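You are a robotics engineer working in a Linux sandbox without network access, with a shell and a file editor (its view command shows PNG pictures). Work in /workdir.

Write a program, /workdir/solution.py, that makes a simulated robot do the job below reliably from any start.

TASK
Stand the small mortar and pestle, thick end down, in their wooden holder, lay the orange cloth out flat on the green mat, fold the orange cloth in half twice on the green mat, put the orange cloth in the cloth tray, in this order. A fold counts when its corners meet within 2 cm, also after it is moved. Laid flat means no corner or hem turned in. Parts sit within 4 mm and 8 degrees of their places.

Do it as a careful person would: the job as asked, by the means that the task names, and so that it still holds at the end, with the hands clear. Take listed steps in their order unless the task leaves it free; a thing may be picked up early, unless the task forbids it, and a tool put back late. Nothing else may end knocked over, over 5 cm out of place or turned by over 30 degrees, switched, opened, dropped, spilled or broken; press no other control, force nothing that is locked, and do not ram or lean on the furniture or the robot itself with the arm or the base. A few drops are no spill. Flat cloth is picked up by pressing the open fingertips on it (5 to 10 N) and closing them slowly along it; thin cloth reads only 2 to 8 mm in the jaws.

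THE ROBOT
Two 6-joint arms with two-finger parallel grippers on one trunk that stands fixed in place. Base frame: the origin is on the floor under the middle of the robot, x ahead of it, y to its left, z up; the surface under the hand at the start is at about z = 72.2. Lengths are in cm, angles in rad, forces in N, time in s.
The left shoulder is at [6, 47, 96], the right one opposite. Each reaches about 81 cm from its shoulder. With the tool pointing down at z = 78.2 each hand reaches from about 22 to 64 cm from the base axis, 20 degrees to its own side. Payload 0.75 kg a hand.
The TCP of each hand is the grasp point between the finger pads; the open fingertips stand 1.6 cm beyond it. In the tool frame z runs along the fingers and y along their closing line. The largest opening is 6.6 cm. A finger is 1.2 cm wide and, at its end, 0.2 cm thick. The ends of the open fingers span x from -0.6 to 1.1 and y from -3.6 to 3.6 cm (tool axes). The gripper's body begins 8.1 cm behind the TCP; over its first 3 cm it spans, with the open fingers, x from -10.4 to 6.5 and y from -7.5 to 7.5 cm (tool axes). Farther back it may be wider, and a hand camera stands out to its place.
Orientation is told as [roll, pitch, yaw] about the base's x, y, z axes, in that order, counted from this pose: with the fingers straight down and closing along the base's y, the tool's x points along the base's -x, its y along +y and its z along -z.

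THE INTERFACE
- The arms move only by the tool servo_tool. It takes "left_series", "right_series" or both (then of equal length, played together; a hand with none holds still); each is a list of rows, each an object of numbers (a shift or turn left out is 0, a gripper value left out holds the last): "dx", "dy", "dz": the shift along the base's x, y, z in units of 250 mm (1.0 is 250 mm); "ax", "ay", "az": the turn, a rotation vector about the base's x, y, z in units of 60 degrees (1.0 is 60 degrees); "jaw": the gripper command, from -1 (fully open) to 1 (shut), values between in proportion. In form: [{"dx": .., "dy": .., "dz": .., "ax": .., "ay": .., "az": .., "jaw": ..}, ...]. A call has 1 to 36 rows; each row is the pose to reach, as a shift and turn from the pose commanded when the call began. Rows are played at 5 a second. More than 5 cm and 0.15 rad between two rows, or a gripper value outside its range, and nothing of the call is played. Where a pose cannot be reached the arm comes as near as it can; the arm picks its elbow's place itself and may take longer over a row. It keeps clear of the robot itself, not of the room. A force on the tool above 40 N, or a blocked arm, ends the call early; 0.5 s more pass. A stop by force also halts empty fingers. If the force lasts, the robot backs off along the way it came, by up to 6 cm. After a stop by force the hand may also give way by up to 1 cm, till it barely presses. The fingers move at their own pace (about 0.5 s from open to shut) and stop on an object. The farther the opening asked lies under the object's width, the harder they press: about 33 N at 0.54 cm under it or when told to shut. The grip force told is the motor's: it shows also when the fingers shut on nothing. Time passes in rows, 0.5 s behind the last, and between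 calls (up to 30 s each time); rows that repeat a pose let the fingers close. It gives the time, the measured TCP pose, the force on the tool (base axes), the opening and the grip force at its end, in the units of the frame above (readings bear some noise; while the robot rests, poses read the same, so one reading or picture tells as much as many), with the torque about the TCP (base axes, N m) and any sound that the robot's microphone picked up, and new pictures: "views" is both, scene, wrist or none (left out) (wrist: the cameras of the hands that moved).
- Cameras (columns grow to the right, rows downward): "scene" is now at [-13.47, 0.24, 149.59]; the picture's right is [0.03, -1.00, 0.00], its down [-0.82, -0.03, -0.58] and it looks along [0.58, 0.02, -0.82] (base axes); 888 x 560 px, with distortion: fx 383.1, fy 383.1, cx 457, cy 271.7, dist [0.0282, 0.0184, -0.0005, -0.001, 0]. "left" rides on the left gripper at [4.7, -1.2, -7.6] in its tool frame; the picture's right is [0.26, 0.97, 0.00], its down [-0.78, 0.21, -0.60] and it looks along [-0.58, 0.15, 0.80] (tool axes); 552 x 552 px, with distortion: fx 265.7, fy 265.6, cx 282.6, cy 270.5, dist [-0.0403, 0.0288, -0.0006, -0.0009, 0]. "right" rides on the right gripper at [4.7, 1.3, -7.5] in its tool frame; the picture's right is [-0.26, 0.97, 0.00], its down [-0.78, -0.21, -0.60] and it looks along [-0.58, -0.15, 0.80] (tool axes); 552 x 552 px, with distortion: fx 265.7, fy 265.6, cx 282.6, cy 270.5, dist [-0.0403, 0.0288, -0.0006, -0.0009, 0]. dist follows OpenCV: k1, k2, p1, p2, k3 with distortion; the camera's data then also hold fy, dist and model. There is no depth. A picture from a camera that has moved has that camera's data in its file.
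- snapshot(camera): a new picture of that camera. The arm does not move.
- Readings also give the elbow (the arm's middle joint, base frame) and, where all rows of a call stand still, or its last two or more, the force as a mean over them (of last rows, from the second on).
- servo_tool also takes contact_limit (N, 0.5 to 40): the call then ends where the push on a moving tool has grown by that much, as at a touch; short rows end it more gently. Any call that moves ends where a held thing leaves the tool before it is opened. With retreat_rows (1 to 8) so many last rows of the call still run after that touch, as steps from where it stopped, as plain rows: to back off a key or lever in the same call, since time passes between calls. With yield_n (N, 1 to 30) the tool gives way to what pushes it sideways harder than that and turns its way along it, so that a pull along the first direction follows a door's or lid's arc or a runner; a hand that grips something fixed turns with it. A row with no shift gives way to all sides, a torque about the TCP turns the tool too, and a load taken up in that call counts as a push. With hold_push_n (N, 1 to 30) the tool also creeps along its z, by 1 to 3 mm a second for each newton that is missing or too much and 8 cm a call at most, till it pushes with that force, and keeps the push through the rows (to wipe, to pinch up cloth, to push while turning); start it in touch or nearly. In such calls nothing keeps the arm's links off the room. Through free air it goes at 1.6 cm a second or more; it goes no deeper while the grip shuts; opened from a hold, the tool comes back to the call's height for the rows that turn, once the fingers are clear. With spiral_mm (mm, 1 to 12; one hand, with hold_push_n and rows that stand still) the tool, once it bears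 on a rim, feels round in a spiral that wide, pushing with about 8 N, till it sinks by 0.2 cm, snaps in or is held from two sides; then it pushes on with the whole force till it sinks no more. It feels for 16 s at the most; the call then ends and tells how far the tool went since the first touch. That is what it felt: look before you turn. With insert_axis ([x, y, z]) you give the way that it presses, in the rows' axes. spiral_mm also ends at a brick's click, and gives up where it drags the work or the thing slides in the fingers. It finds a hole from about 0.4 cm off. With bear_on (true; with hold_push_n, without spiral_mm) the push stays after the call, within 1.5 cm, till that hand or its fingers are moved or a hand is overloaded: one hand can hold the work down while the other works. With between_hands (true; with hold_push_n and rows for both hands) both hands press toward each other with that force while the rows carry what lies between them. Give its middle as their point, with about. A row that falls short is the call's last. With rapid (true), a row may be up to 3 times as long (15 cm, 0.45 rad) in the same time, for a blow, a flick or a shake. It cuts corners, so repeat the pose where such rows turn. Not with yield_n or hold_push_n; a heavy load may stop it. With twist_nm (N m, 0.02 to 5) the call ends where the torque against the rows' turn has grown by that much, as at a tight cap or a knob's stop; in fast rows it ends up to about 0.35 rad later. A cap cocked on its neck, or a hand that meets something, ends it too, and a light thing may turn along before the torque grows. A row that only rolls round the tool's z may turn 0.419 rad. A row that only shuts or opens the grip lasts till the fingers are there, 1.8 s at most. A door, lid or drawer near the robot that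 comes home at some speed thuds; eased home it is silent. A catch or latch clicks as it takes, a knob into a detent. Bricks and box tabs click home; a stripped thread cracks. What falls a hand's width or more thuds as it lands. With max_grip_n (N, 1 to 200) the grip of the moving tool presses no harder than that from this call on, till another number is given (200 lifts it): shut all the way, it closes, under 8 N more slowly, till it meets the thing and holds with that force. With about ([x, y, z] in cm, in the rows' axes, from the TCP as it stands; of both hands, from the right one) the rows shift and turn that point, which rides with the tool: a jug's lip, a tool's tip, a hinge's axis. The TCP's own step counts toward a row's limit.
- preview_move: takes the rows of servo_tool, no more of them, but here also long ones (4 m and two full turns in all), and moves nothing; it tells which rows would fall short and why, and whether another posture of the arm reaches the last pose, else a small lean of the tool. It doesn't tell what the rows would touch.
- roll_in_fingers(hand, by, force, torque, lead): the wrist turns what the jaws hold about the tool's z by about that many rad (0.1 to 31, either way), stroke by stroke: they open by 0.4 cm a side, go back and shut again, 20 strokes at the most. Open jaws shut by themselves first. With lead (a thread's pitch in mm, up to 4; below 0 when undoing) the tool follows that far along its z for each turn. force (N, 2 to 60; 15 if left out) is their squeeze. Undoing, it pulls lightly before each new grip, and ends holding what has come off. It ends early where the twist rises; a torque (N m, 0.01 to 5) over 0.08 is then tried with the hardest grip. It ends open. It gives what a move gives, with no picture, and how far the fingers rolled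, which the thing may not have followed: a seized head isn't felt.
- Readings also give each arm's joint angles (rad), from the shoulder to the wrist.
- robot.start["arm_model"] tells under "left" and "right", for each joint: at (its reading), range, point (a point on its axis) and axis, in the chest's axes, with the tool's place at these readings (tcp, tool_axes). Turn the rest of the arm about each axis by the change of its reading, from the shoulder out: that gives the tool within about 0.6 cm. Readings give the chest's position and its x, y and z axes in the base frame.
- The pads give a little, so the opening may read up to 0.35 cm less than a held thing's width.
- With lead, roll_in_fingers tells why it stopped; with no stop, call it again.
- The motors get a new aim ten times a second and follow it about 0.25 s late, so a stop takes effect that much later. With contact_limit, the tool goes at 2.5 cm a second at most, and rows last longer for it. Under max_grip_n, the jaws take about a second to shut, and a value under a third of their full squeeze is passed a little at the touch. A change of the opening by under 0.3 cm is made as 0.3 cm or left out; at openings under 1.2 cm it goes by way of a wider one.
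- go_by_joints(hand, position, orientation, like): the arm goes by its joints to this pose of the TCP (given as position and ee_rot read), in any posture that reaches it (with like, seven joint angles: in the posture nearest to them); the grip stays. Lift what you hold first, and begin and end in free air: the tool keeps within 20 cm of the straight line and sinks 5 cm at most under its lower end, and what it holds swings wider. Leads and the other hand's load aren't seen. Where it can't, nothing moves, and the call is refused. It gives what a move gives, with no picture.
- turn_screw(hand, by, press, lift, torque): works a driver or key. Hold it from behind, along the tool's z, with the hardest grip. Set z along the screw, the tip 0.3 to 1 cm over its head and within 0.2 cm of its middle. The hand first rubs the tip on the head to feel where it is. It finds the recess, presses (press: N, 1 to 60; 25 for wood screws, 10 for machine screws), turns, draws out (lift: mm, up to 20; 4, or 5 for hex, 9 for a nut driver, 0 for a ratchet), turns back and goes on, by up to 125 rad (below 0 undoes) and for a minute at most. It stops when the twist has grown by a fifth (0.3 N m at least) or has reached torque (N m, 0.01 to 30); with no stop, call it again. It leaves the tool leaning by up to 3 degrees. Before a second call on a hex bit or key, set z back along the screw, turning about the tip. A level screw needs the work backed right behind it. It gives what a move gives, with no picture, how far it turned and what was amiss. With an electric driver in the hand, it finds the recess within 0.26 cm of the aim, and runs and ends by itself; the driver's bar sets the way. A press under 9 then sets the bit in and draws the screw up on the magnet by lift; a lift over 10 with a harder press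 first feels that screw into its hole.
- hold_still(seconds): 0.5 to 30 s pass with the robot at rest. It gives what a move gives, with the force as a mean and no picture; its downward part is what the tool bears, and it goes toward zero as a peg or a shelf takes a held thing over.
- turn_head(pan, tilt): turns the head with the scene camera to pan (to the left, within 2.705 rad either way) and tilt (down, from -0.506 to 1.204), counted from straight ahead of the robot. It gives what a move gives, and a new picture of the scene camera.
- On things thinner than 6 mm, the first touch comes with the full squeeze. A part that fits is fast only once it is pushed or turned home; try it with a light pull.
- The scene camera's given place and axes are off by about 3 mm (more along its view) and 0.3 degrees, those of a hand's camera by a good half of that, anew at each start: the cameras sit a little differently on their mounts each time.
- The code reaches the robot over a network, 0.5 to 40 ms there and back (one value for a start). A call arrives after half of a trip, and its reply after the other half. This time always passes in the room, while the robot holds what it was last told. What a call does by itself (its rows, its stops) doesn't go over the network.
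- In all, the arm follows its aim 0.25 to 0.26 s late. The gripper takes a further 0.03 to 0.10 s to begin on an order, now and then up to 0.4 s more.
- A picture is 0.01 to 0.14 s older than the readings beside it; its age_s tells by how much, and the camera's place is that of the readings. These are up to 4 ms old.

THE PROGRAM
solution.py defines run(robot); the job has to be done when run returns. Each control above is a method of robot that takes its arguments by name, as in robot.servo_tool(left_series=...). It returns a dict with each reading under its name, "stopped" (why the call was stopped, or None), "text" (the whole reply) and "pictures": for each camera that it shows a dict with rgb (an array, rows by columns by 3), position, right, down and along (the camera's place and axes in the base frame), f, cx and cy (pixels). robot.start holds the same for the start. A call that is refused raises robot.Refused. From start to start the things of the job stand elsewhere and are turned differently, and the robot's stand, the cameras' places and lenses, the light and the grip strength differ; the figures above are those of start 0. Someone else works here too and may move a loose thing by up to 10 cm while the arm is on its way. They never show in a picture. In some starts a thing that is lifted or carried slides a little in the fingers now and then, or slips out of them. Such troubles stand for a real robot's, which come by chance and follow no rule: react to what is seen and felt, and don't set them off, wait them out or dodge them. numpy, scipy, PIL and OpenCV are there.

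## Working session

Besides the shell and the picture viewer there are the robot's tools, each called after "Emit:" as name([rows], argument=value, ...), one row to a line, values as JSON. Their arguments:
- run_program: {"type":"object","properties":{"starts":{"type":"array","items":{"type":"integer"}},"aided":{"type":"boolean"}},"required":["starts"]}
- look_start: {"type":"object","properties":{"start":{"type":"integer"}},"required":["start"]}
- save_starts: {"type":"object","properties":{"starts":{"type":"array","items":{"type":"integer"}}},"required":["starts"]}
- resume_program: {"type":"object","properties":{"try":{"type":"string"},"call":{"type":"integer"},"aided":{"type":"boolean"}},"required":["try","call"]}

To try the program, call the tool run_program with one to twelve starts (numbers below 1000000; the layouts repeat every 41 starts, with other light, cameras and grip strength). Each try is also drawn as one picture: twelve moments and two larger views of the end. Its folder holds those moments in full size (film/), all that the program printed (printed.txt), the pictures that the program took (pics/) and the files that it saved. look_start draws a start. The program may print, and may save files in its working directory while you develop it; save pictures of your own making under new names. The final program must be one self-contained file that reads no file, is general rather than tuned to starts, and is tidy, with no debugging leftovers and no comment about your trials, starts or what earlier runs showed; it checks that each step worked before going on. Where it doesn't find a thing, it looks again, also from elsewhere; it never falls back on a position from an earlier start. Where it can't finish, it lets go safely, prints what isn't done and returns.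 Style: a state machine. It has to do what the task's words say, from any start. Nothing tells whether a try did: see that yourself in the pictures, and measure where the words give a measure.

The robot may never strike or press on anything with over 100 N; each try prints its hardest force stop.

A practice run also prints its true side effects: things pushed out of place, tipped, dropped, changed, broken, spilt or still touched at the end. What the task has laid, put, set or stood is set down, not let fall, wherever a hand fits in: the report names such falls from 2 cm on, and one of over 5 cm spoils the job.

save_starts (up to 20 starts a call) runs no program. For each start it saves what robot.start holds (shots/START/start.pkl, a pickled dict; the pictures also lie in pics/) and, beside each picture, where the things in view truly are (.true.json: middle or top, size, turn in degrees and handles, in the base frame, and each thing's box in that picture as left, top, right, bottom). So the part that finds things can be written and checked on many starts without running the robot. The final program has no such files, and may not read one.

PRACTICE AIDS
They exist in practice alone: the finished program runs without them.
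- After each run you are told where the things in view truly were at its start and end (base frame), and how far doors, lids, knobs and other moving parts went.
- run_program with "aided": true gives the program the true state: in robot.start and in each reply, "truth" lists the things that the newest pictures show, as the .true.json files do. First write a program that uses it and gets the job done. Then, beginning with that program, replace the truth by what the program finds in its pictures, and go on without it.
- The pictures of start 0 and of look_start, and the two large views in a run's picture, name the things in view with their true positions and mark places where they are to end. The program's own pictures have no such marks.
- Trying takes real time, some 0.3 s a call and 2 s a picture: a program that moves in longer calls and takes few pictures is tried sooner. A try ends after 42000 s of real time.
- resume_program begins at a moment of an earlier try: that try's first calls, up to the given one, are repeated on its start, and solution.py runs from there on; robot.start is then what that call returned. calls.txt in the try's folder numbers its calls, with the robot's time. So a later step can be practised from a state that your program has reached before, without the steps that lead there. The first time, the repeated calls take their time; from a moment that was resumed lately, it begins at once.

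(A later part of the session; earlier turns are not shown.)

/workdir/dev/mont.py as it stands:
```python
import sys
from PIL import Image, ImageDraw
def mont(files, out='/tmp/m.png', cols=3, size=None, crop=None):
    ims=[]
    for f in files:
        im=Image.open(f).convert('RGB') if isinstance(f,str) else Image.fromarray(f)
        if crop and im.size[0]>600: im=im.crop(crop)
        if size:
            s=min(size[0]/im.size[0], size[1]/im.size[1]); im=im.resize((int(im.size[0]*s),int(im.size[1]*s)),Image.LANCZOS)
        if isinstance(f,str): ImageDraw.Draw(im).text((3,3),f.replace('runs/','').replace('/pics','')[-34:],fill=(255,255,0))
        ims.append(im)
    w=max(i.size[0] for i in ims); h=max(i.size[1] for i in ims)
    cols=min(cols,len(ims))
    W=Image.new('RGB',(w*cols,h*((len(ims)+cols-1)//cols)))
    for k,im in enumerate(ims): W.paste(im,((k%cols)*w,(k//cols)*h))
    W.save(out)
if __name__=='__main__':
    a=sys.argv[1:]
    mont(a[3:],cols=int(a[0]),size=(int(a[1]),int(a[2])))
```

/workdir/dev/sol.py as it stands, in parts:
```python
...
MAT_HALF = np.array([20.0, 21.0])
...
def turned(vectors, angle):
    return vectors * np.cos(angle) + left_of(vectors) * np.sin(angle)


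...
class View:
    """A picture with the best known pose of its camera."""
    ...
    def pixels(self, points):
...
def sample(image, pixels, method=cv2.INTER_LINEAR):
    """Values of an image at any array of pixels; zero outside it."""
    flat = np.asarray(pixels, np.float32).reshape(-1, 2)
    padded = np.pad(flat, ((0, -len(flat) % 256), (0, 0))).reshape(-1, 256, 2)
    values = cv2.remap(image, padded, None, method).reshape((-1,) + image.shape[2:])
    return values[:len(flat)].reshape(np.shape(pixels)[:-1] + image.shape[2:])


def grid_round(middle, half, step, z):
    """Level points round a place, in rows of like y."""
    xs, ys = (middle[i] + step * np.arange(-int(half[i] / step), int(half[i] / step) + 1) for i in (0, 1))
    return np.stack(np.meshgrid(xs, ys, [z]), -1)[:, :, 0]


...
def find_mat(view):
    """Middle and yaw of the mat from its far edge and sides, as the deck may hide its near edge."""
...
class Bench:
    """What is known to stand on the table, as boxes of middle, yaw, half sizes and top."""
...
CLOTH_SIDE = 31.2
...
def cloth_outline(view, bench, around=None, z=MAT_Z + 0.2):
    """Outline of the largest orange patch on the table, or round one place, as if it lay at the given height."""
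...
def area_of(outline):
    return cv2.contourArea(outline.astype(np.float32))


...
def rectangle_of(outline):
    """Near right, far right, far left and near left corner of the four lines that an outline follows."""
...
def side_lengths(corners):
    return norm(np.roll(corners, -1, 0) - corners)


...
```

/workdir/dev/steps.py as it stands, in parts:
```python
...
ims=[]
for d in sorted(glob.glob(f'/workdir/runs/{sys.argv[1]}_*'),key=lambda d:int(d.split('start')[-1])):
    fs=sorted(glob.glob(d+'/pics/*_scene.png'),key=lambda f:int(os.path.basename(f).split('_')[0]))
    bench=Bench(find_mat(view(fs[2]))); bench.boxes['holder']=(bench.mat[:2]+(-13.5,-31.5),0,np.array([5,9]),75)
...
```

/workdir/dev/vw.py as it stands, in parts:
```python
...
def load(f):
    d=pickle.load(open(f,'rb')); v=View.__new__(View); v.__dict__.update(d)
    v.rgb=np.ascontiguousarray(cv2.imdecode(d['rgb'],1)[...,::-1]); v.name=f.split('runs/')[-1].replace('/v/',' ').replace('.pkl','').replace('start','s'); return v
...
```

```bash
cd /workdir && sed -n 1990,2421p solution.py
```

```text
        piece = self.unseated[0]
        if self.is_seated(piece):
            self.bench.seated.add(piece)
        return self.find_piece

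    # ------------------------------------------------------------ laying the cloth flat

    def lane(self):
        """The y on which the cloth is laid and folded: on the mat, and near the robot's middle."""
        return np.clip(0.0, self.bench.mat[1] - 2, self.bench.mat[1] + 2)

    def view_corner(self, corners, i, aside=0.0):
        """A picture of one of the cloth's corners from above it."""
        hand = "left" if i > 1 and not self.in_tray else "right"
        inward = unit(unit(corners[[i - 1, i - 3]] - corners[i]).sum(0))
        above = pose(corners[i] + 2.1 * inward + aside, MAT_Z + 7, np.clip(bearing(inward), -2.2, 2.2))
        withdraw(self.rig, [OTHER[hand]])
        travel(self.rig, {hand: above}, openings={hand: FULL_OPENING})
        self.rig.wait(0.5)
        return self.rig.look(hand)

    def lies_flat(self):
        """Whether nothing is turned in; a corner that is still in doubt after smoothing is judged from close by."""
        corners, tucks = rectangle_of(self.outline), self.tucks
        doubtful = [i for place, _, depth in tucks for i in range(4) if depth < 2.2 and np.allclose(place, corners[i])]
        if len(doubtful) < len(tucks) or (doubtful and not self.smoothed):
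            return False
        return not any(corner_turned_in(self.view_corner(corners, i), self.bench, corners, i) for i in doubtful)

    def judge_cloth(self):
        """Chooses the next step toward a flat cloth; one that brings no gain gives way to a more thorough one."""
        self.see_cloth()
        self.rounds += 1
        if self.open_share > NEARLY_OPEN and self.outline[:, 0].min() < SMOOTHING_X - 1.2:
            self.line_up(SMOOTHING_X, self.lane(), (0.8, 1.2))
        if self.open_share > NEARLY_OPEN:
            flat = self.lies_flat()
            withdraw(self.rig)
            if flat:
                return self.centre_on_mat
            if not self.smoothed or (len(self.smoothed) < 3 and self.turned_in < 0.85 * self.smoothed[-1]):
                return self.smooth
        spreads = len(self.spread_from)
        stuck = spreads > 2 and self.open_share < min(0.5 + 0.03 * spreads, self.spread_from[-2] + 0.05)
        return self.spread if self.laid_along.any() and not stuck else self.draw_out

    def draw_out(self):
        """Takes the cloth by the tip that is most likely one of its corners."""
        rig, bench, outline = self.rig, self.bench, self.outline
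        angles, middle = inner_angles(outline), outline.mean(0)
        choices = []
        for i, way, hand in product(tips_of(outline), (1, -1), HANDS):
            along = unit(outline[(i + 16 * way) % len(outline)] - outline[i])
            pinch = Pinch(hand, outline[i], along, -way * left_of(along), 1, inset_at(angles[i]))
            if abs(pinch.closing(0.0)[3] + 0.6 * SIDE[hand]) < 2.4 and pinch.fits(rig, bench):
                trailing = norm(outline[i] - middle - 20 * self.laid_along)
                choices.append((4 * abs(angles[i] - 1.4) - trailing + 6 * abs(pinch.lean) + 25 * (hand == "right")
                                + self.dice.uniform(0, 2), pinch))
        if choices:
            take_hems(rig, bench, [min(choices, key=lambda choice: choice[0])[1]])
        else:
            take_pleat(rig, bench, outline)
        return self.lay_from_tip

    def lay_from_tip(self):
        """Hangs the cloth from one hand and draws it out to the left across the mat, so that a corner trails."""
        rig = self.rig
        hand = next(hand for hand in HANDS if holds(rig, hand))
        now = rig.arms[hand].goal
        start = np.array([36.0, max(self.bench.mat[1] - 17, -13.0)])
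        yaw, run = (-0.3, 45) if hand == "left" else (0.0, 11 - start[1])
        way = left_of(heading(yaw))
        above = (now[:2] + start) / 2
        carry(rig, {hand: pose(0.6 * now[:2] + 0.4 * above, max(now[2], 95), yaw)})
        carry(rig, {hand: [pose(above, 114, yaw), pose(start, 114, yaw)]}, speed=18)
        carry(rig, {hand: [pose(start + gone * way, MAT_Z + 1.2 + left, yaw) for gone, left in laying_curve(run, 38)]})
        drop_hems(rig, [hand], way)
        self.laid_along, self.spread_from, self.smoothed, self.slid = way, [], [], 0
        return self.judge_cloth

    def sides_to_take(self):
        """Ends of the sides to hang the cloth from, the most promising first, and how far from them to take hold."""
        if self.open_share > NEARLY_OPEN:
            corners, tucks = rectangle_of(self.outline), self.tucks
            worst = max(tucks, key=lambda tuck: tuck[2])[0] if tucks else corners.mean(0)
            insets = np.clip(1.2 - 1.4 * depth_inside(self.outline, corners), 1.9, 5.5)
            shunning = 0.1 if self.rounds % 2 else -0.1
            sides = [(-shunning * min(norm(corners[ends] - worst).min(), 20), corners[ends], insets[ends])
                     for ends in ([i - 1, i] for i in range(4))]
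        else:
            sides = []
            for doubt, ends, angles in likely_hems(self.outline, self.shade):
                leading = left_of(unit(ends[0] - ends[1])) @ self.laid_along
                sides.append((doubt + 2 * max(0.0, leading - 0.4), ends, inset_at(angles)))
        nearness = 0.15 if self.slid else 0.01
        sides.sort(key=lambda side: side[0] + nearness * side[1][:, 0].mean() + self.dice.uniform(0, 0.1))
        return [side[1:] for side in sides[:5]]

    def spread(self):
        """Takes the cloth by both ends of a side."""
        rig, bench = self.rig, self.bench
        for ends, insets in self.sides_to_take():
            plans = (side_pinches(rig, bench, ends, 1, insets + more) for more in product((0, 2.3), repeat=2))
            self.pinches = next(filter(None, plans), None)
            if self.pinches:
                self.spread_from.append(self.open_share)
                self.smoothed, self.slid = [], 0
                take_hems(rig, bench, self.pinches)
                return self.lay_from_side
            if self.slid < 2 and self.open_share > 0.62 - 0.1 * self.slid:
                self.slid += 1
                middle, angle = self.outline.mean(0), wrap(-np.pi / 2 - bearing(ends[1] - ends[0]))
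                goal = (NEAR_HEM_X + 1, self.lane()) - turned(ends.mean(0) - middle, angle)
                slide(rig, bench, self.outline, middle, goal, 1.08 * angle)
                self.see_cloth()
                self.laid_along = turned(self.laid_along, angle)
                return self.spread
        return self.draw_out

    def lay_from_side(self):
        """Hangs the cloth from both hands and lays it ahead on the mat; one that turns out short is laid nearer."""
        rig, bench, pinches = self.rig, self.bench, self.pinches
        angle = squaring(pinches)
        middle = (pinches[0].spot + pinches[1].spot) / 2
        forward = np.sign(turned(pinches[0].out, angle)[0])
        for pinch in pinches:
            pinch.lean = max(pinch.lean, 0.05)

        def through(stations):
            return {pinch.hand: [pinch.posed(xy + turned(pinch.spot - middle, swing), z, lean * forward, swing)
                                 for xy, z, lean, swing in stations] for pinch in pinches}

        def laying(end_x):
            return [(start + (gone, 0), MAT_Z + 1.1 + left, 0.008 * gone, angle)
                    for gone, left in laying_curve(end_x - start[0], 30.5)]

        half_width = max(norm(pinches[1].spot - middle), 13.0)
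        lane = max(np.clip(-12, bench.mat[1] - 15, bench.mat[1] - 11) + half_width, 9 - half_width)
        centre = np.array([36.0, lane])
        start = np.array([max(21.0, bench.mat[0] - MAT_HALF[0] + 1), lane])
        carry(rig, through([(middle + share * (centre - middle), 80 + 26 * share ** 0.7, 0, share * angle)
                            for share in (0.1, 0.4, 0.7, 1.0)]))
        draw_taut(rig, pinches)
        across = 47 + abs(lane) - norm(pinches[1].spot - middle)
        end_x = min(bench.mat[0] + MAT_HALF[0], NEAR_HEM_X + CLOTH_SIDE) - OVERHANG - 0.5
        end_x = min(end_x, 6 + np.sqrt(LAYING_REACH ** 2 - across ** 2) - BITE - 1.4)
        carry(rig, through(laying(end_x)))
        outline = cloth_outline(rig.look("scene"), bench)
        spare = 0.0 if outline is None else min(outline[:, 0].min() - NEAR_HEM_X - 1, 14.0)
        if spare > 3:
            carry(rig, through(laying(end_x)[::-2]), speed=18)
            carry(rig, through(laying(end_x - spare)))
        drop_hems(rig, HANDS, AHEAD)
        self.laid_along = AHEAD
        return self.judge_cloth

    def smooth(self):
        """Strokes the corners and hems that are turned in outward, with the cloth where the hands have room."""
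        rig, bench = self.rig, self.bench
        self.smoothed.append(self.turned_in)
        if not all(plan_stroke(rig, bench, end + 0.6 * way, way, 1) for end, way, _ in self.tucks):
            self.line_up(SMOOTHING_X, self.lane(), (1.2, 0.8))
        for end, way, depth in self.tucks:
            behind = max(2 * depth - 4.0, 0.0)
            for back in np.linspace(behind, 0.0, 1 + int(np.ceil((behind - 0.4) / 3.5))):
                iron(rig, bench, end + (0.6 - back) * way, way, 1)
        return self.judge_cloth

    def line_up(self, near, lane, leeway):
        """Slides the flat or once folded cloth till it runs ahead along a lane, from about this near on."""
        for more in (0.0, 0.0, 0.3, 0.7):
            corners = rectangle_of(self.outline)
            middle, lengths, angle = corners.mean(0), side_lengths(corners), -bearing(forward_of(corners))
            if lengths[0] < 0.7 * lengths[1]:
                angle += np.pi / 2
            beyond = corners[:, 0].min() - near
            if -leeway[0] - more < beyond < leeway[1] + more and abs(angle) < 0.12 and abs(middle[1] - lane) < 3:
                return corners
            goal = np.array([near - turned(corners - middle, angle)[:, 0].min(), lane])
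            slide(self.rig, self.bench, self.outline, middle, goal + 0.4 * unit(goal - middle), angle)
            self.see_cloth()
        raise Trouble("the cloth does not slide into place")

    def centre_on_mat(self):
        """Makes sure that all of the flat cloth lies on the mat."""
        corners = rectangle_of(self.outline)
        if self.bench.covers("mat", corners, -0.3).all():
            return self.fold_once
        middle, angle = corners.mean(0), -bearing(forward_of(corners))
        far = self.bench.mat[0] + MAT_HALF[0] - 1.3
        goal = np.array([far - turned(corners - middle, angle)[:, 0].max(), self.lane()])
        slide(self.rig, self.bench, self.outline, middle, goal, angle)
        self.see_cloth()
        return self.centre_on_mat

    # ------------------------------------------------------------ folding the cloth

    def fold(self, pinches, ahead):
        """Draws the cloth in by its lifted near hem, and takes that over to the far hem."""
        rig, layers = self.rig, pinches[0].layers
        middle = (pinches[0].spot + pinches[1].spot) / 2
        back = middle[0] - CREASE_X
        creases = np.array([pinch.spot - (back + (pinch.spot - middle) @ ahead) * ahead for pinch in pinches])

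        def through(stations):
            paths = {pinch.hand: [] for pinch in pinches}
            for (pinch, crease), (gone, height, tilt) in product(zip(pinches, creases), stations):
                share = 1 - (pinch.overhang - OVERHANG) / np.hypot(gone, height)
                z = MAT_Z + layers * LAYER + share * height
                xy = crease + share * gone * ahead
                paths[pinch.hand].append(pinch.posed(xy, z, min(tilt, MOST_SLANT - pinch.lean)))
            return paths

        carry(rig, through([(back, 10.0, 0.0), (-2.5 - layers, 18.0, -0.1), (0.0, 13.5, -0.15)]), speed=10)
        expected = [crease + pinch.tip - pinch.hem + CLOTH_SIDE / 2 * ahead for pinch, crease in zip(pinches, creases)]
        seen = [far_corner(rig.look(pinch.hand), self.bench, place, pinch.along, ahead)
                for pinch, place in zip(pinches, expected)]
        misses = np.array([tip - place for tip, place in zip(seen, expected) if tip is not None])
        if not len(misses):
            raise Trouble("the far corners are not in sight")
        creases += misses[:3 - layers].mean(0) @ left_of(ahead) * left_of(ahead) + np.outer(misses @ ahead, ahead)
        if layers == 1:
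            for pinch, miss in zip(pinches, np.resize(misses @ ahead, 2)):
                pinch.overhang -= 0.64 * np.clip(miss - 0.4, -1.4, 1.8) + OVERSHOOT[pinch.hand]
        carry(rig, through([(4.0, 10.2, 0.15), (9.4, 5.3, 0.6), (13.1 + 0.7 * layers, 1.8, 0.8)]), speed=10)
        rig.settle(HANDS, 0.25)
        slip_out(rig, ahead)
        self.covered_corners = {i: [tip + CURL * (pinch.along - ahead)]
                                for i, tip, pinch in zip((2, 1)[:3 - layers], seen, pinches) if tip is not None}

    def fold_once(self):
        corners = self.line_up(NEAR_HEM_X, self.lane(), (0.9, 4.0))
        pinches = side_pinches(self.rig, self.bench, corners[[3, 0]], 1, [FOLD_INSET] * 2)
        if pinches is None:
            raise Trouble("the near hem is out of reach")
        take_hems(self.rig, self.bench, pinches)
        gauge_holds(self.rig, self.bench, pinches, corners, (1.3, 1.3))
        self.fold(pinches, forward_of(corners))
        return self.check_strip

    def fold_again(self):
        corners = self.line_up(NEAR_END_X + np.clip(self.bench.mat[0] - 38, 0, 1), 0.0, (0.5, 1.3))
        self.fold(take_both_layers(self.rig, self.bench, corners), forward_of(corners))
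        return self.check_packet

    def iron_corners(self, indices, length):
        """Smooths far corners of the folded cloth; returns all its corners, or None if it hasn't the size it should."""
        corners = rectangle_of(self.see_cloth())
        for i in indices:
            way = turned(forward_of(corners), 0.6 if i == 2 else -0.6)
            iron(self.rig, self.bench, corners[i] - 0.4 * way, way, 2)
        corners = rectangle_of(self.see_cloth())
        return corners if np.abs(side_lengths(corners) - [CLOTH_SIDE / 2, length] * 2).max() < 3 else None

    def ends_at(self, corners, i, aside=0.0):
        return layer_ends(self.view_corner(corners, i, aside), self.bench, corners, i)

    def gap_at(self, corners, i, aside=0.0):
        return corner_gap(self.ends_at(corners, i, aside), self.covered_corners.get(i, []))

    def eased(self, gap):
        """A limit for the corners' gap; its margin for what the pictures miss shrinks with each fold that failed."""
        return min(gap + 0.02 * self.refolds, ALLOWED_GAP)

    def start_over(self, laid_along):
        withdraw(self.rig)
        self.laid_along, self.folded, self.in_tray, self.nudges = laid_along, False, False, 0
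        self.spread_from, self.smoothed, self.slid, self.rounds = [], [], 0, 0

    def check_strip(self):
        """A first fold that leaves no margin for the second is opened again."""
        corners = self.iron_corners((1, 2), CLOTH_SIDE)
        if corners is not None and all(self.gap_at(corners, i) < self.eased(gap) for i, gap in STRIP_GAPS.items()):
            withdraw(self.rig)
            return self.fold_again
        self.refolds += 1
        self.start_over(-AHEAD)
        return self.spread

    def check_packet(self):
        """Presses the four corners together, and measures them from the side on which their height widens the gap."""
        corners = self.iron_corners([2], CLOTH_SIDE / 2)
        if corners is not None:
            *lower, top = self.ends_at(corners, 2)
            press_tip(self.rig, self.bench, top, unit(corners[2] - corners[0]))
            aside = 4.5 * unit(max(lower - top, key=norm))
            self.folded = (self.gap_at(corners, 2, aside) < self.eased(PACKET_GAP)
                           and self.gap_at(corners, 1) < ALLOWED_GAP)
        if self.folded:
            return self.put_in_tray
        self.refolds += 1
        self.start_over(heading(-0.75 * np.pi))
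        return self.draw_out

    # ------------------------------------------------------------ putting the cloth away

    def by_tray(self, ahead, aside):
        middle, yaw = self.bench.boxes["tray"][:2]
        return middle + turned(np.array([ahead, aside], float), yaw)

    def tray_displaced(self):
        self.find_fixture("tray", find_tray)
        now, first = self.bench.boxes["tray"], self.first_boxes["tray"]
        return norm(now[0] - first[0]) + 10 * abs(now[1] - first[1]) > 3.5

    def return_tray(self):
        """Draws the tray back by its right wall, after the cloth has pushed it aside."""
        rig = self.rig
        start, end = (pose(middle - TRAY_HALF[1] * left_of(heading(yaw)), TRAY_RIM - 0.8, yaw)
                      for middle, yaw, _, _ in (self.bench.boxes["tray"], self.first_boxes["tray"]))
        touch_down(rig, {"right": start}, 3.5)
        rig.grip({"right": 0.0}, steps=6)
        travel(rig, {"right": end}, speed=6)
        let_go(rig, "right", 2.5)
        return self.check_tray if self.in_tray else self.put_in_tray

    def put_in_tray(self):
        """Turns the corner that all layers share toward the tray, and draws the packet over the rim by it."""
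        if self.tray_displaced():
            return self.return_tray
        rig, bench = self.rig, self.bench
        corners = rectangle_of(self.see_cloth())
        entry, way = self.by_tray(-3.5, TRAY_HALF[1]), heading(bench.boxes["tray"][1] - 1.15)
        swing = wrap(bearing(way) - bearing(corners[0] - corners[2]))
        twirl(rig, bench, corners.mean(0), entry - 15.5 * way, swing + 0.1)
        withdraw(rig)
        tip = tip_near(rig.look("scene"), bench, entry - 4.5 * way)
        if tip is None:
            raise Trouble("the folded cloth did not turn")
        pinch = Pinch("right", tip, left_of(way), way, 3, 0.0)
        pinch.bite = 3.0
        take_hems(rig, bench, [pinch])
        stations = [(entry - 3.5 * way, 2.7, 0.0), (entry + 4 * way, 3.2, 0.0), (self.by_tray(0.5, -2), 1.7, 0.1),
                    (self.by_tray(3.7, -5.0), 1.0, 0.35), (self.by_tray(7.0, -5.6), -0.9, 0.45)]
        path = [pinch.posed(xy, TRAY_RIM + height, 0.0, angle) for xy, height, angle in stations]
        carry(rig, {"right": path[:2]}, speed=8)
        tray = find_tray(rig.look("scene"), bench)
        if tray and (tray[0] - self.by_tray(0, 0)) @ way > 3.5:
            bench.boxes["tray"] = tray
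            raise Trouble("the cloth pushes the tray along")
        carry(rig, {"right": path[2:]}, speed=8)
        rig.grip({"right": 2.0}, steps=2)
        travel(rig, {"right": raised(rig.arms["right"].goal, 5)}, speed=8)
        return self.check_tray

    def check_tray(self):
        """Makes sure that the cloth shows only through the tray's opening, and slides it off the rim if not."""
        displaced, outline = self.tray_displaced(), self.see_cloth(TRAY_RIM)
        self.in_tray = self.bench.covers("tray", outline, 0.4).all()
        if self.in_tray:
            return self.return_tray if displaced else self.check_corners
        if self.nudges > 2 or not self.bench.covers("tray", outline.mean(0), -5):
            raise Trouble("the cloth did not come into the tray")
        self.nudges += 1
        twirl(self.rig, self.bench, self.see_cloth(TRAY_FLOOR + 1).mean(0), self.by_tray(0, 0), 0.0)
        return self.check_tray

    def check_corners(self):
        """Makes sure that the four corners have stayed together on their way into the tray."""
        if self.gap_at(rectangle_of(self.outline), 3) < ALLOWED_GAP + 0.1:
            return self.check_holder
        self.start_over(np.zeros(2))
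        return self.judge_cloth

    def check_holder(self):
        """Makes sure that both pieces still stand in their seats."""
        for piece in PIECES:
            if not any(self.is_seated(piece) for _ in range(2)):
                self.bench.seated.remove(piece)
        return self.survey if self.unseated else self.clear_hands

    # ------------------------------------------------------------ trouble, and the end

    def keep_one_hold(self):
        """Opens the fingers, save those of the first hand that holds something; returns that hand."""
        holding = next((hand for hand in HANDS if holds(self.rig, hand)), None)
        self.rig.grip({hand: FULL_OPENING for hand in HANDS if hand != holding}, steps=4)
        return holding

    def clear_hands(self):
        holding = self.keep_one_hold()
        if holding:
            unload(self.rig, holding)
        withdraw(self.rig)

    def recover(self):
        """Lays down what the hands hold, and goes on from what the cameras show."""
        holding, failed = self.keep_one_hold(), self.troubles[-1][0]
        if holding and failed in (self.relay_piece, self.seat_piece):
            return self.put_back
        if holding and failed in (self.lay_from_side, self.fold_once, self.fold_again):
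            withdraw(self.rig, [OTHER[holding]])
            return self.lay_from_tip
        self.clear_hands()
        if self.unseated:
            return self.survey if self.bench else self.set_up
        if self.in_tray:
            return self.check_tray
        self.start_over(np.zeros(2))
        if [state for state, _ in self.troubles[-2:]] == [failed] * 2:
            self.see_cloth()
            return self.draw_out
        return self.judge_cloth

    def step(self, state):
        try:
            return state()
        except (Trouble, self.rig.robot.Refused, *MISREADINGS) as trouble:
            self.troubles.append((state, str(trouble)))
            return self.recover

    def work(self):
        """Goes from state to state till the job is done; after too many states or troubles it only clears the hands."""
        state, count = self.set_up, 0
        while state and len(self.troubles) < MOST_TROUBLES + 3:
            count += 1
            state = self.step(state if count < MOST_STATES and len(self.troubles) < MOST_TROUBLES else self.clear_hands)

    def not_done(self):
        missing = [f"the {piece.name} does not stand in the holder" for piece in self.unseated]
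        if not self.folded:
            missing.append("the cloth is not folded twice with its corners together")
        return missing + ["the cloth is not in the tray"] * (not self.in_tray)


def run(robot):
    job = Job(robot)
    job.work()
    if job.not_done():
        print("Not done:", "; ".join(job.not_done()))
        if job.troubles:
            print("Last trouble:", job.troubles[-1][1])
```

```bash
cd /workdir/dev && cat > onmat.py <<'E'
# onmat.py RUN: in the last unbroken series of flat pictures, the one with the cloth best inside the mat; counts of strips and packets
from vw import *
import json
from multiprocessing import Pool
def view(f):
    d=json.load(open(f[:-3]+'json')); d['rgb']=cv2.imread(f)[...,::-1]; return View(d)
def one(d):
    fs=sorted(glob.glob(d+'/pics/*_scene.png'),key=lambda f:int(os.path.basename(f).split('_')[0]))
    bench=Bench(find_mat(view(fs[2]))); bench.boxes['holder']=(bench.mat[:2]+(-13.5,-31.5),0,np.array([5,9]),75)
    S=[]
    for f in fs[2:]:
        v=view(f); o=cloth_outline(v,bench); a=0 if o is None else area_of(o)/CLOTH_SIDE**2
        kind='.'; margin=None
        if o is not None:
            L=np.sort(side_lengths(rectangle_of(o)))
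            loc=turned(o-bench.mat[:2],-bench.mat[2]); margin=(MAT_HALF-np.abs(loc)).min()
            if a>0.955: kind='F'
            elif 0.44<a<0.56 and L[0]>13 and L[1]<19 and L[2]>29: kind='S'
            elif 0.21<a<0.3 and L[0]>13 and L[3]<19: kind='P'
        S.append((kind,margin,f,a))
    last=max(i for i,s in enumerate(S) if s[0]=='F'); first=last
    while S[first-1][0]=='F': first-=1
    tail=S[first:last+1]
    good=[s for s in tail if s[1]>0]
    best=good[-1] if good else tail[-1]
    v=view(best[2]); im=np.ascontiguousarray(sample(v.rgb,v.pixels(grid_round(bench.mat[:2],(23,23),23/200,72.3))).transpose(1,0,2)[::-1,::-1])
    n=d.split('start')[-1]
    cv2.putText(im,f"{n} #{os.path.basename(best[2])[:-10]} margin {best[1]:.1f}",(2,394),0,0.6,(255,255,0),2)
    return n,''.join(s[0] for s in S),[round(float(s[1]),1) for s in tail],im
ds=sorted(glob.glob(f'/workdir/runs/{sys.argv[1]}_*'),key=lambda d:int(d.split('start')[-1]))
with Pool(4) as p: R=p.map(one,ds)
for r in R: print(r[0],r[2],r[1])
mont([r[3] for r in R],cols=4,size=(400,400))
E
python3 onmat.py 121
```

```text
30 [3.6, -0.0] ...........FF.SSS.PPPPPPPP
31 [-0.6, -1.2, 0.4, -2.8] .........S...FFFFFF.SSS.PP....FFFF.SS..PP...........FFFFF.SSS.PP....FFFFF.SSS.PP.........FFFFFFFFFFFF.SSS....FFFFF.SS.........FFFF.SS........FFFF.SSS.PPPPPPPP
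32 [1.8, 2.4, 2.4] ........FFF.SSS.PPPPP.PP
33 [2.6, 3.2] ................FF.SSS.PP.....FFF.SSS.PP....FF.SSS.PPPPPPPP
34 [-1.2, -1.4, 0.2, -2.2] .....S...FFFFFF..F.F.FFFFFFFFF.FFFF..FFFF.SS...S......FFFF.SS.FFFF.SS...PP.....FFFFF.SSS.PP..FFFF.SSS.PPPP..PP
35 [-0.8, -0.5, 1.9, -0.6, -0.4, -2.5, -0.0, -0.7, -0.8, 0.5, -2.6] .......S..FFFFFFFFFFF.SSS.PPPPP.PP
36 [-0.0, 3.2, 3.2, 2.6] ..............FFFF.FFFF.SSS.PPPPPPPP
37 [1.4, -0.4, -0.8, 1.2] ..........FF.FFFF.SSS.PP....FFFF.SSS.PP....FFF.SS.........................FFFFFFF.SSS.PP.......FFFF.SSS.PPPPP.PP
38 [-1.2, -1.4, 0.4, -1.4] .............FFFF.SSS.PPPPPPPP
39 [-1.7, -0.3, 1.0] ............FFF.SSS........FFF.SSS.PPPPPPPP
40 [-3.7, 0.5, -0.9, 0.6, -2.2] .............FFFFFF.SSS.......FFFFF.SSS..S.S.FFFF.SS.S.......FFFF.SS.....S.FFFFF.SS..PPPPPPPP
```

View /workdir/runs/121_start33/film.png

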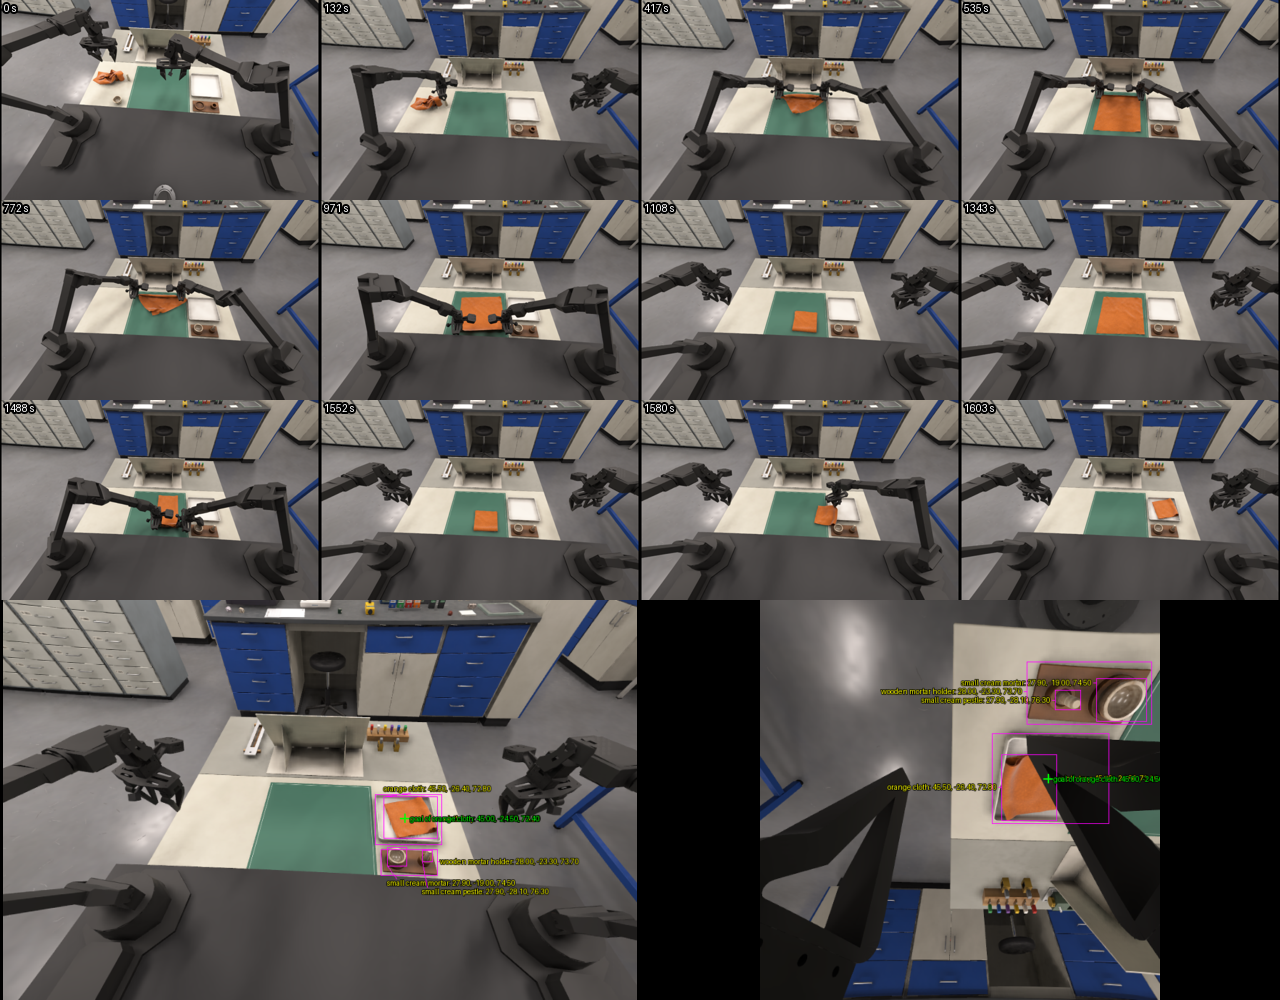

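```bash
cd /workdir && grep -v "servo_tool$\|snapshot$\|hold_still$\|turn_head$\|preview_move$" runs/121_start30/calls.txt | head; for d in runs/121_* runs/120_*; do echo $d; grep -v "servo_tool$\|snapshot$\|hold_still$\|turn_head$\|preview_move$" $d/calls.txt | cut -c1-200 | head -8; done
```

```text
runs/121_start30
runs/121_start31
runs/121_start32
runs/121_start33
runs/121_start34
runs/121_start35
runs/121_start36
runs/121_start37
runs/121_start38
runs/121_start39
runs/121_start40
runs/120_start267
runs/120_start268
runs/120_start269
runs/120_start270
runs/120_start271
runs/120_start272
runs/120_start273
runs/120_start274
runs/120_start275
runs/120_start287
runs/120_start288
runs/120_start289
```

View /tmp/m.png

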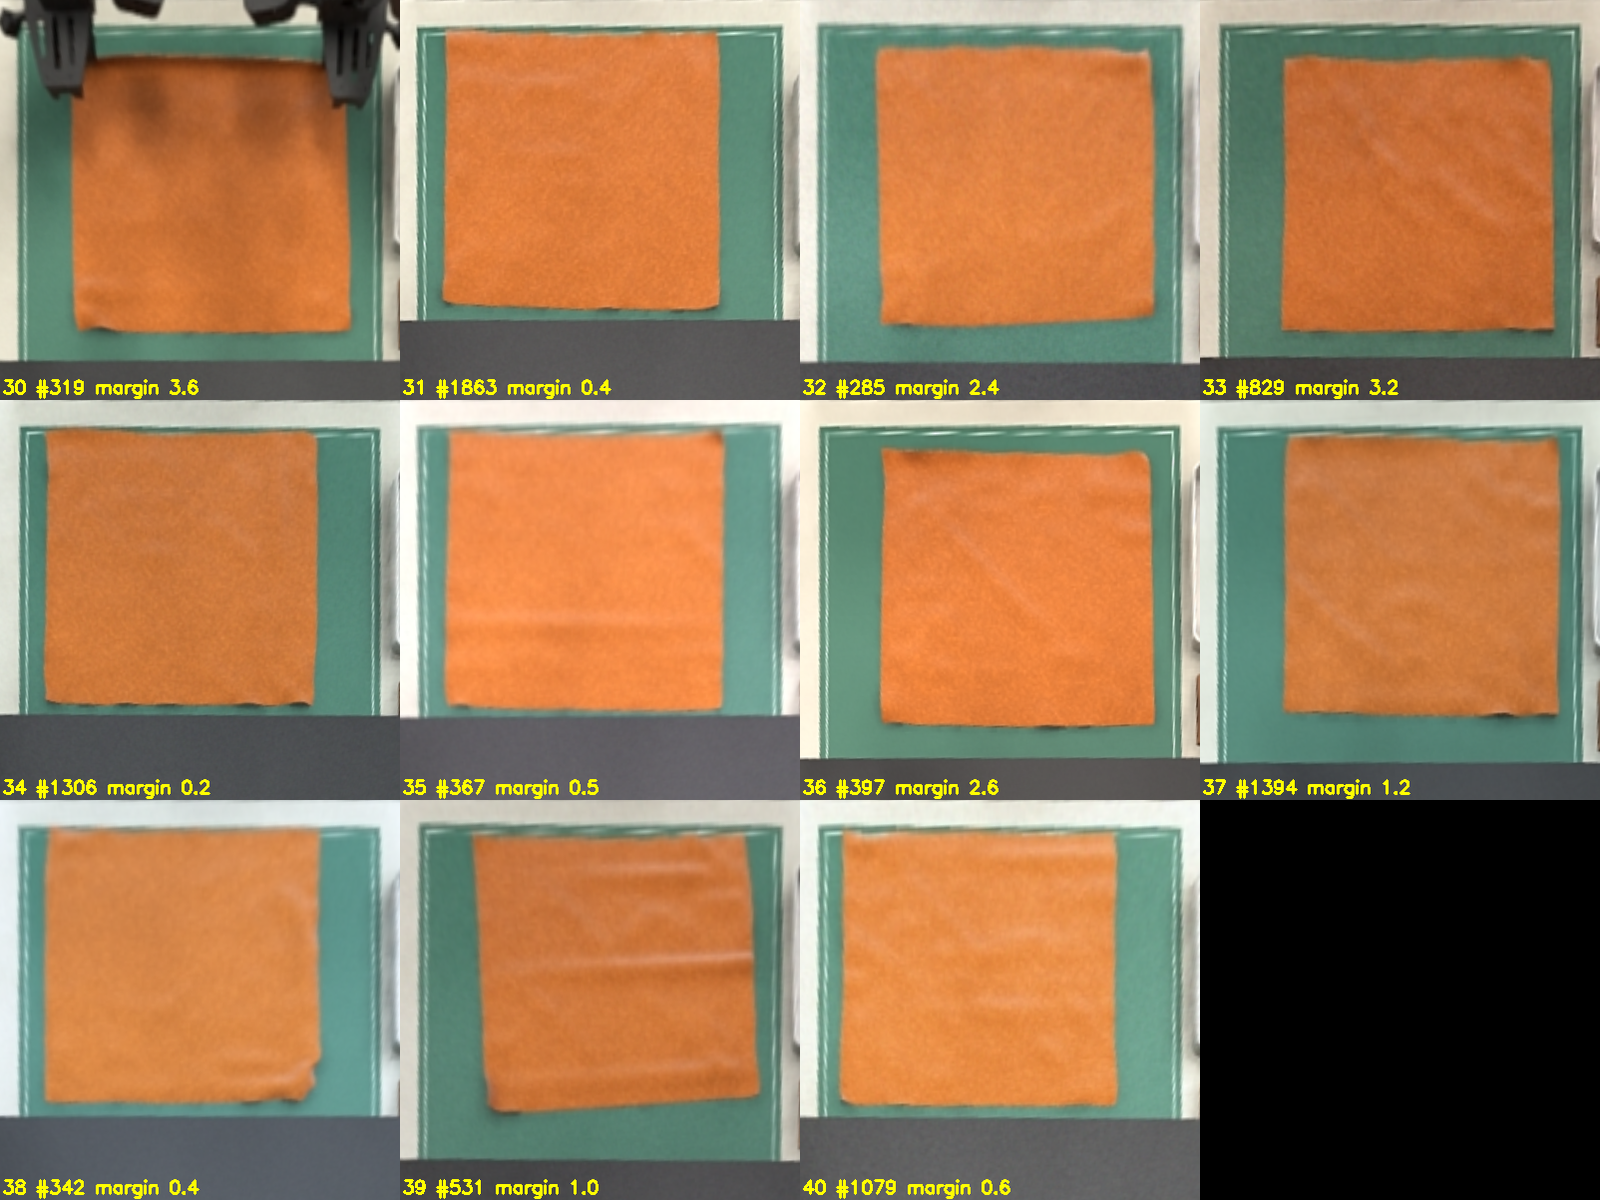

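```bash
cd /workdir && cat dev/mont.py; for n in 30 31 32 33 34 35 36 37 38 39 40; do echo -n "$n: "; ls runs/121_start$n/pics/*.png | xargs -n1 basename | sort -n | sed 's/.png//; s/_scene/S/; s/_left/l/; s/_right/r/' | head -70 | tail -n +17 | tr '\n' ' '; echo; done; sed -n 1850,1992p solution.py
```

```text
import sys
from PIL import Image, ImageDraw
def mont(files, out='/tmp/m.png', cols=3, size=None, crop=None):
    ims=[]
    for f in files:
        im=Image.open(f).convert('RGB') if isinstance(f,str) else Image.fromarray(f)
        if crop and im.size[0]>600: im=im.crop(crop)
        if size:
            s=min(size[0]/im.size[0], size[1]/im.size[1]); im=im.resize((int(im.size[0]*s),int(im.size[1]*s)),Image.LANCZOS)
        if isinstance(f,str): ImageDraw.Draw(im).text((3,3),f.replace('runs/','').replace('/pics','')[-34:],fill=(255,255,0))
        ims.append(im)
    w=max(i.size[0] for i in ims); h=max(i.size[1] for i in ims)
    cols=min(cols,len(ims))
    W=Image.new('RGB',(w*cols,h*((len(ims)+cols-1)//cols)))
    for k,im in enumerate(ims): W.paste(im,((k%cols)*w,(k//cols)*h))
    W.save(out)
if __name__=='__main__':
    a=sys.argv[1:]
    mont(a[3:],cols=int(a[0]),size=(int(a[1]),int(a[2])))
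30: 031r 033S 034S 035S 037l 039l 042l 044l 046l 049l 055l 081r 083r 085r 092r 103r 124r 127r 130l 132l 139l 162r 164r 166r 174r 183r 207r 209r 211S 213l 225l 227S 229l 241l 243S 245l 246r 254l 275S 280l 281r 283S 285l 286r 298S 301l 302r 304S 306l 307r 319S 322l 323r 325S 
31: 031r 033S 034S 035S 037l 039l 042l 044l 046l 049l 054l 080r 082r 085r 089r 098r 118r 120r 124l 126l 131l 155r 157r 159r 168r 180r 203r 205r 208S 210l 222l 224S 226l 227r 241S 246l 252r 258S 260l 261r 265S 267l 273l 284l 287S 289l 290r 302S 307l 312r 315S 317l 318r 331S 
32: 031r 033S 034S 035S 037l 039l 042l 044l 046l 049l 053l 079r 081r 084r 089r 100r 120r 123r 126l 128l 133l 157r 160r 162r 169r 181r 204r 206r 208S 210l 222l 224S 226l 227r 241S 246l 252r 258S 260l 261r 273S 276l 277r 279S 285S 287l 288r 294S 296l 297r 302S 314S 317l 321r 
33: 031r 033S 034S 035S 037l 039l 042l 044l 046l 049l 054l 082r 084r 087r 095r 104r 125r 127r 131l 133l 137l 163r 165r 167r 171r 182r 205r 207r 209S 211l 223l 229S 231l 243l 245S 247l 248r 254l 266S 271l 277r 279S 281l 282r 295S 298l 303r 305S 307l 308r 316l 330S 335l 336r 
34: 031r 033S 034S 035S 037l 039l 042l 044l 046l 049l 054l 083r 085r 088r 093r 107r 125r 127r 131l 133l 137l 163r 165r 168r 174r 183r 205r 207r 209S 211l 223l 225S 227l 228r 244S 249l 255r 257S 259l 260r 272S 275l 276r 278S 290S 296S 299l 307S 313S 316l 319l 327S 329l 330r 
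35: 031r 033S 034S 035S 037l 039l 042l 044l 046l 049l 053l 078r 080r 083r 087r 097r 116r 119r 122l 124l 129l 153r 156r 158r 167r 177r 199r 201r 203S 205l 217l 219S 221l 222r 236S 241l 242r 249S 251l 252r 260r 273S 278l 284r 286S 288l 289r 300S 303l 304r 306S 312S 318S 324S 
36: 031r 033S 034S 035S 037l 039l 042l 044l 046l 049l 057l 062S 063S 064S 066l 068l 070l 073l 077l 102r 104r 107r 115r 124r 145r 147r 150l 153l 157l 180r 182r 184r 191r 199r 222r 224r 227S 229l 241l 243S 245l 246r 261S 266l 267r 269S 271l 272r 284S 287l 288r 290S 296S 298l 
37: 031r 033S 034S 035S 037l 039l 042l 044l 046l 049l 053l 080r 082r 084r 090r 102r 121r 123r 127l 129l 136l 159r 162r 164r 168r 176r 199r 201r 203S 205l 213l 225l 227S 229l 241l 243S 245l 257l 263S 265l 276l 279S 281l 282r 297S 300l 301r 303S 315S 318r 326S 328l 329r 342S 
38: 031r 033S 034S 035S 037l 039l 042l 044l 046l 049l 052l 077r 079r 082r 086r 097r 117r 119r 123l 125l 129l 154r 156r 158r 165r 174r 197r 199r 201S 203l 215l 222S 224l 225r 236S 241l 242r 249S 251l 252r 264S 267l 268r 270S 272l 283l 285S 287l 288r 299S 304l 305r 307S 309l 
39: 031r 033S 034S 035S 037l 039l 042l 044l 046l 049l 057l 071S 072S 073S 075l 077l 080l 082l 086l 115r 117r 119r 125r 134r 154r 157r 160l 162l 166l 190r 193r 195r 200r 210r 232r 234r 236S 238l 250l 252S 254l 255r 267S 270l 271r 277S 283S 316S 322S 325r 329l 337S 339l 340r 
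40: 031r 033S 034S 035S 037l 039l 042l 044l 046l 049l 054l 083r 085r 088r 095r 104r 127r 129r 133l 135l 140l 167r 169r 172r 180r 191r 213r 215r 218S 220l 232l 234S 236l 237r 252S 255l 256r 258S 265S 267l 268r 275r 288S 291l 292r 299S 305S 307l 308r 324S 327l 332r 334S 340S 

    def seek(self, name, finder, asides):
        """Looks for a thing with the head, and failing that with the hands; returns the find and its picture."""
        rig = self.rig
        withdraw(rig)
        for station in [None, *product(asides, (-10, 0, 8))]:
            camera = "scene" if station is None else "left" if station[0] > 0 else "right"
            if station:
                withdraw(rig, [OTHER[camera]])
                travel(rig, {camera: pose(self.bench.mat[:2] + station[::-1], 96, -0.26 * SIDE[camera])})
            view = rig.look(camera)
            found = finder(view, self.bench)
            if found is not None:
                return found, view
        raise Trouble(f"the {name} is not in sight")

    def find_fixture(self, name, finder):
        self.bench.boxes[name] = self.seek(name, finder, [-30])[0]
        self.first_boxes.setdefault(name, self.bench.boxes[name])

    def see_cloth(self, z=MAT_Z + 0.2):
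        self.outline, view = self.seek("cloth", partial(cloth_outline, z=z), [36, 5, -30])
        self.shade = shading(view, self.outline)
        self.open_share = area_of(self.outline) / CLOTH_SIDE ** 2
        return self.outline

    def survey(self):
        """Notes where the holder, the tray and the cloth are."""
        if PESTLE in self.unseated:
            self.find_fixture("holder", find_holder)
        self.find_fixture("tray", find_tray)
        middle, size, angle = cv2.minAreaRect(self.see_cloth().astype(np.float32))
        self.bench.boxes["cloth"] = (middle, np.radians(angle), np.divide(size, 2), HEAP_TOP)
        return self.find_piece

    # ------------------------------------------------------------ standing the mortar and the pestle

    def note(self, piece, foot, axis):
        self.places[piece] = foot, axis
        self.bench.boxes[piece.name] = piece.box(foot, axis)

    def locate(self, piece):
        """Looks for a piece where it was last, then all over the table, till it has been seen from close by."""
        last = [self.bench.boxes[piece.name][0]] if piece in self.places else []
        for least_score, xy in product((0.42, 0.3), last + list(self.bench.mat[:2] + SEARCH_STATIONS)):
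            for _ in range(3):
                found = spot_pieces(views_round(self.rig, xy), self.bench, xy, least_score)
                for each in found.keys() & self.unseated:
                    self.note(each, *found[each])
                if piece not in found:
                    break
                looked_at, xy = xy, self.bench.boxes[piece.name][0]
                if norm(xy - looked_at) < 3.5:
                    return found[piece]
        raise Trouble(f"the {piece.name} is not in sight")

    def find_piece(self):
        """Finds the next piece, and the other one so that the fingers can keep clear of it."""
        if not self.unseated:
            return self.check_tray if self.in_tray else self.judge_cloth
        for other in self.unseated[1:]:
            if other not in self.places:
                self.locate(other)
        foot, axis = self.locate(self.unseated[0])
        handy = axis[2] > 0.99 and foot[1] < RELAY[1] + 5 and not self.bench.covers("holder", foot, 1)
        return self.seat_piece if handy else self.relay_piece

    def take_piece(self, hand, foot, axis):
        """Picks the next piece up and brings it above a place; returns the pose for putting it there, or None."""
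        rig, bench, piece = self.rig, self.bench, self.unseated[0]
        withdraw(rig, [OTHER[hand]])
        ends = plan_transfer(rig, bench, hand, piece, self.places[piece], (foot, axis))
        if ends is None:
            return None
        pick, put = ends
        put[:3] += tool_axes(put) @ pick_up(rig, bench, hand, piece, self.places[piece], pick)
        self.taken_from = hand, pick, self.places[piece]
        try:
            convey(rig, bench, hand, piece, put, put[2] - bench.floor(foot))
        finally:
            self.note(piece, foot + (rig.arms[hand].measured() - put)[:3] * (1, 1, 0), axis)
        return put

    def relay_piece(self):
        """Stands the piece on the mat between the hands; a fallen pestle may have to be turned there first."""
        piece = self.unseated[0]
        other = PESTLE if piece is MORTAR else MORTAR
        relay = max((RELAY + (ahead, 0, 0) for ahead in (0, 7, -3)),
                    key=lambda spot: min(7, self.bench.gap(other.name, spot)))
        hands = sorted(HANDS, key=lambda hand: -SIDE[hand] * self.places[piece][0][1])
        turned_places = [(relay + piece.radius * UP - 2 * axis, axis) for axis in (LYING[-2], LYING[2])]
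        for (foot, axis), hand in product([(relay, UP)] + turned_places * (piece is PESTLE), hands):
            put = self.take_piece(hand, foot, axis)
            if put is not None:
                set_down(self.rig, hand, put, 0.0)
                let_go(self.rig, hand, piece.opening)
                return self.find_piece
        if piece is PESTLE:
            raise Trouble("no hand can take the pestle where it is")
        drag_mortar(self.rig, self.bench, hands[0], self.places[piece][0])
        return self.find_piece

    def see_seat(self, piece, reach):
        """Where the right hand's camera sees a seat, or None if it isn't near where it should be."""
        score, seen = find_circle(self.rig.look("right"), self.bench.seat(piece), reach, self.bench.circle_at(piece))
        return seen if score > 0.4 + 0.15 * reach else None

    def seat_piece(self):
        rig, bench, piece = self.rig, self.bench, self.unseated[0]
        travel(rig, {"right": lookout("right", bench.seat(piece))})
        seen = self.see_seat(piece, 2.0)
        if seen is None:
            return self.survey
        bench.seat_seen(piece, seen)
        put = self.take_piece("right", bench.seat(piece), UP)
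        if put is None:
            return self.relay_piece
        rim = piece.seat_circle[1]
        in_place = self.see_seat(PESTLE if piece is MORTAR else MORTAR, 0.6) is not None
        if not in_place or set_down(rig, "right", put, rim) > max(rim - 0.5, 1.7):
            return self.put_back
        let_go(rig, "right", piece.opening)
        return self.check_seat

    def put_back(self):
        """Sets the held piece down where it was taken from."""
        (hand, pick, source), piece = self.taken_from, self.unseated[0]
        convey(self.rig, self.bench, hand, piece, pick, pick[2] - self.bench.floor(source[0]))
        self.note(piece, *source)
        set_down(self.rig, hand, pick, 0.0)
        let_go(self.rig, hand, piece.opening)
        return self.find_piece

    def is_seated(self, piece):
        seen = seated_at(views_round(self.rig, self.bench.seat(piece)), self.bench, piece)
        if seen is not None:
            self.bench.seat_seen(piece, seen)
        return seen is not None

    def check_seat(self):
        piece = self.unseated[0]
        if self.is_seated(piece):
            self.bench.seated.add(piece)
```

```bash
cd /workdir/dev && ls ../runs/121_start38/pics/*.png | xargs -n1 basename | sort -n | awk -F_ '$1>295 && $1<380' | tr '\n' ' '; cat > z38.py <<'E'
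from vw import *
import json
def view(f):
    d=json.load(open(f[:-3]+'json')); d['rgb']=cv2.imread(f)[...,::-1]; return View(d)
d='/workdir/runs/121_start38'
fs=sorted(glob.glob(d+'/pics/*.png'),key=lambda f:int(os.path.basename(f).split('_')[0]))
bench=Bench(find_mat(view([f for f in fs if 'scene' in f][2])))
ims=[]
for f in fs:
    n=int(os.path.basename(f).split('_')[0])
    if not 299<=n<=362: continue
    v=view(f)
    if 'scene' in f:
        o=cloth_outline(v,bench); c=rectangle_of(o)[0]+(4,4)
        im=np.ascontiguousarray(sample(v.rgb,v.pixels(grid_round(c,(8,8),8/190,72.4))).transpose(1,0,2)[::-1,::-1])
    else: im=cv2.resize(np.ascontiguousarray(v.rgb),(380,380),interpolation=cv2.INTER_AREA)
    cv2.putText(im,os.path.basename(f)[:-4],(2,370),0,0.6,(255,255,0),2); ims.append(im)
mont(ims,cols=5,size=(380,380))
E
python3 z38.py
```

```text
299_scene.png 304_left.png 305_right.png 307_scene.png 309_left.png 310_right.png 316_left.png 330_scene.png 333_left.png 334_right.png 336_scene.png 342_scene.png 348_scene.png 350_left.png 351_right.png 357_scene.png 359_left.png 360_right.png 366_scene.png 377_scene.png 
```

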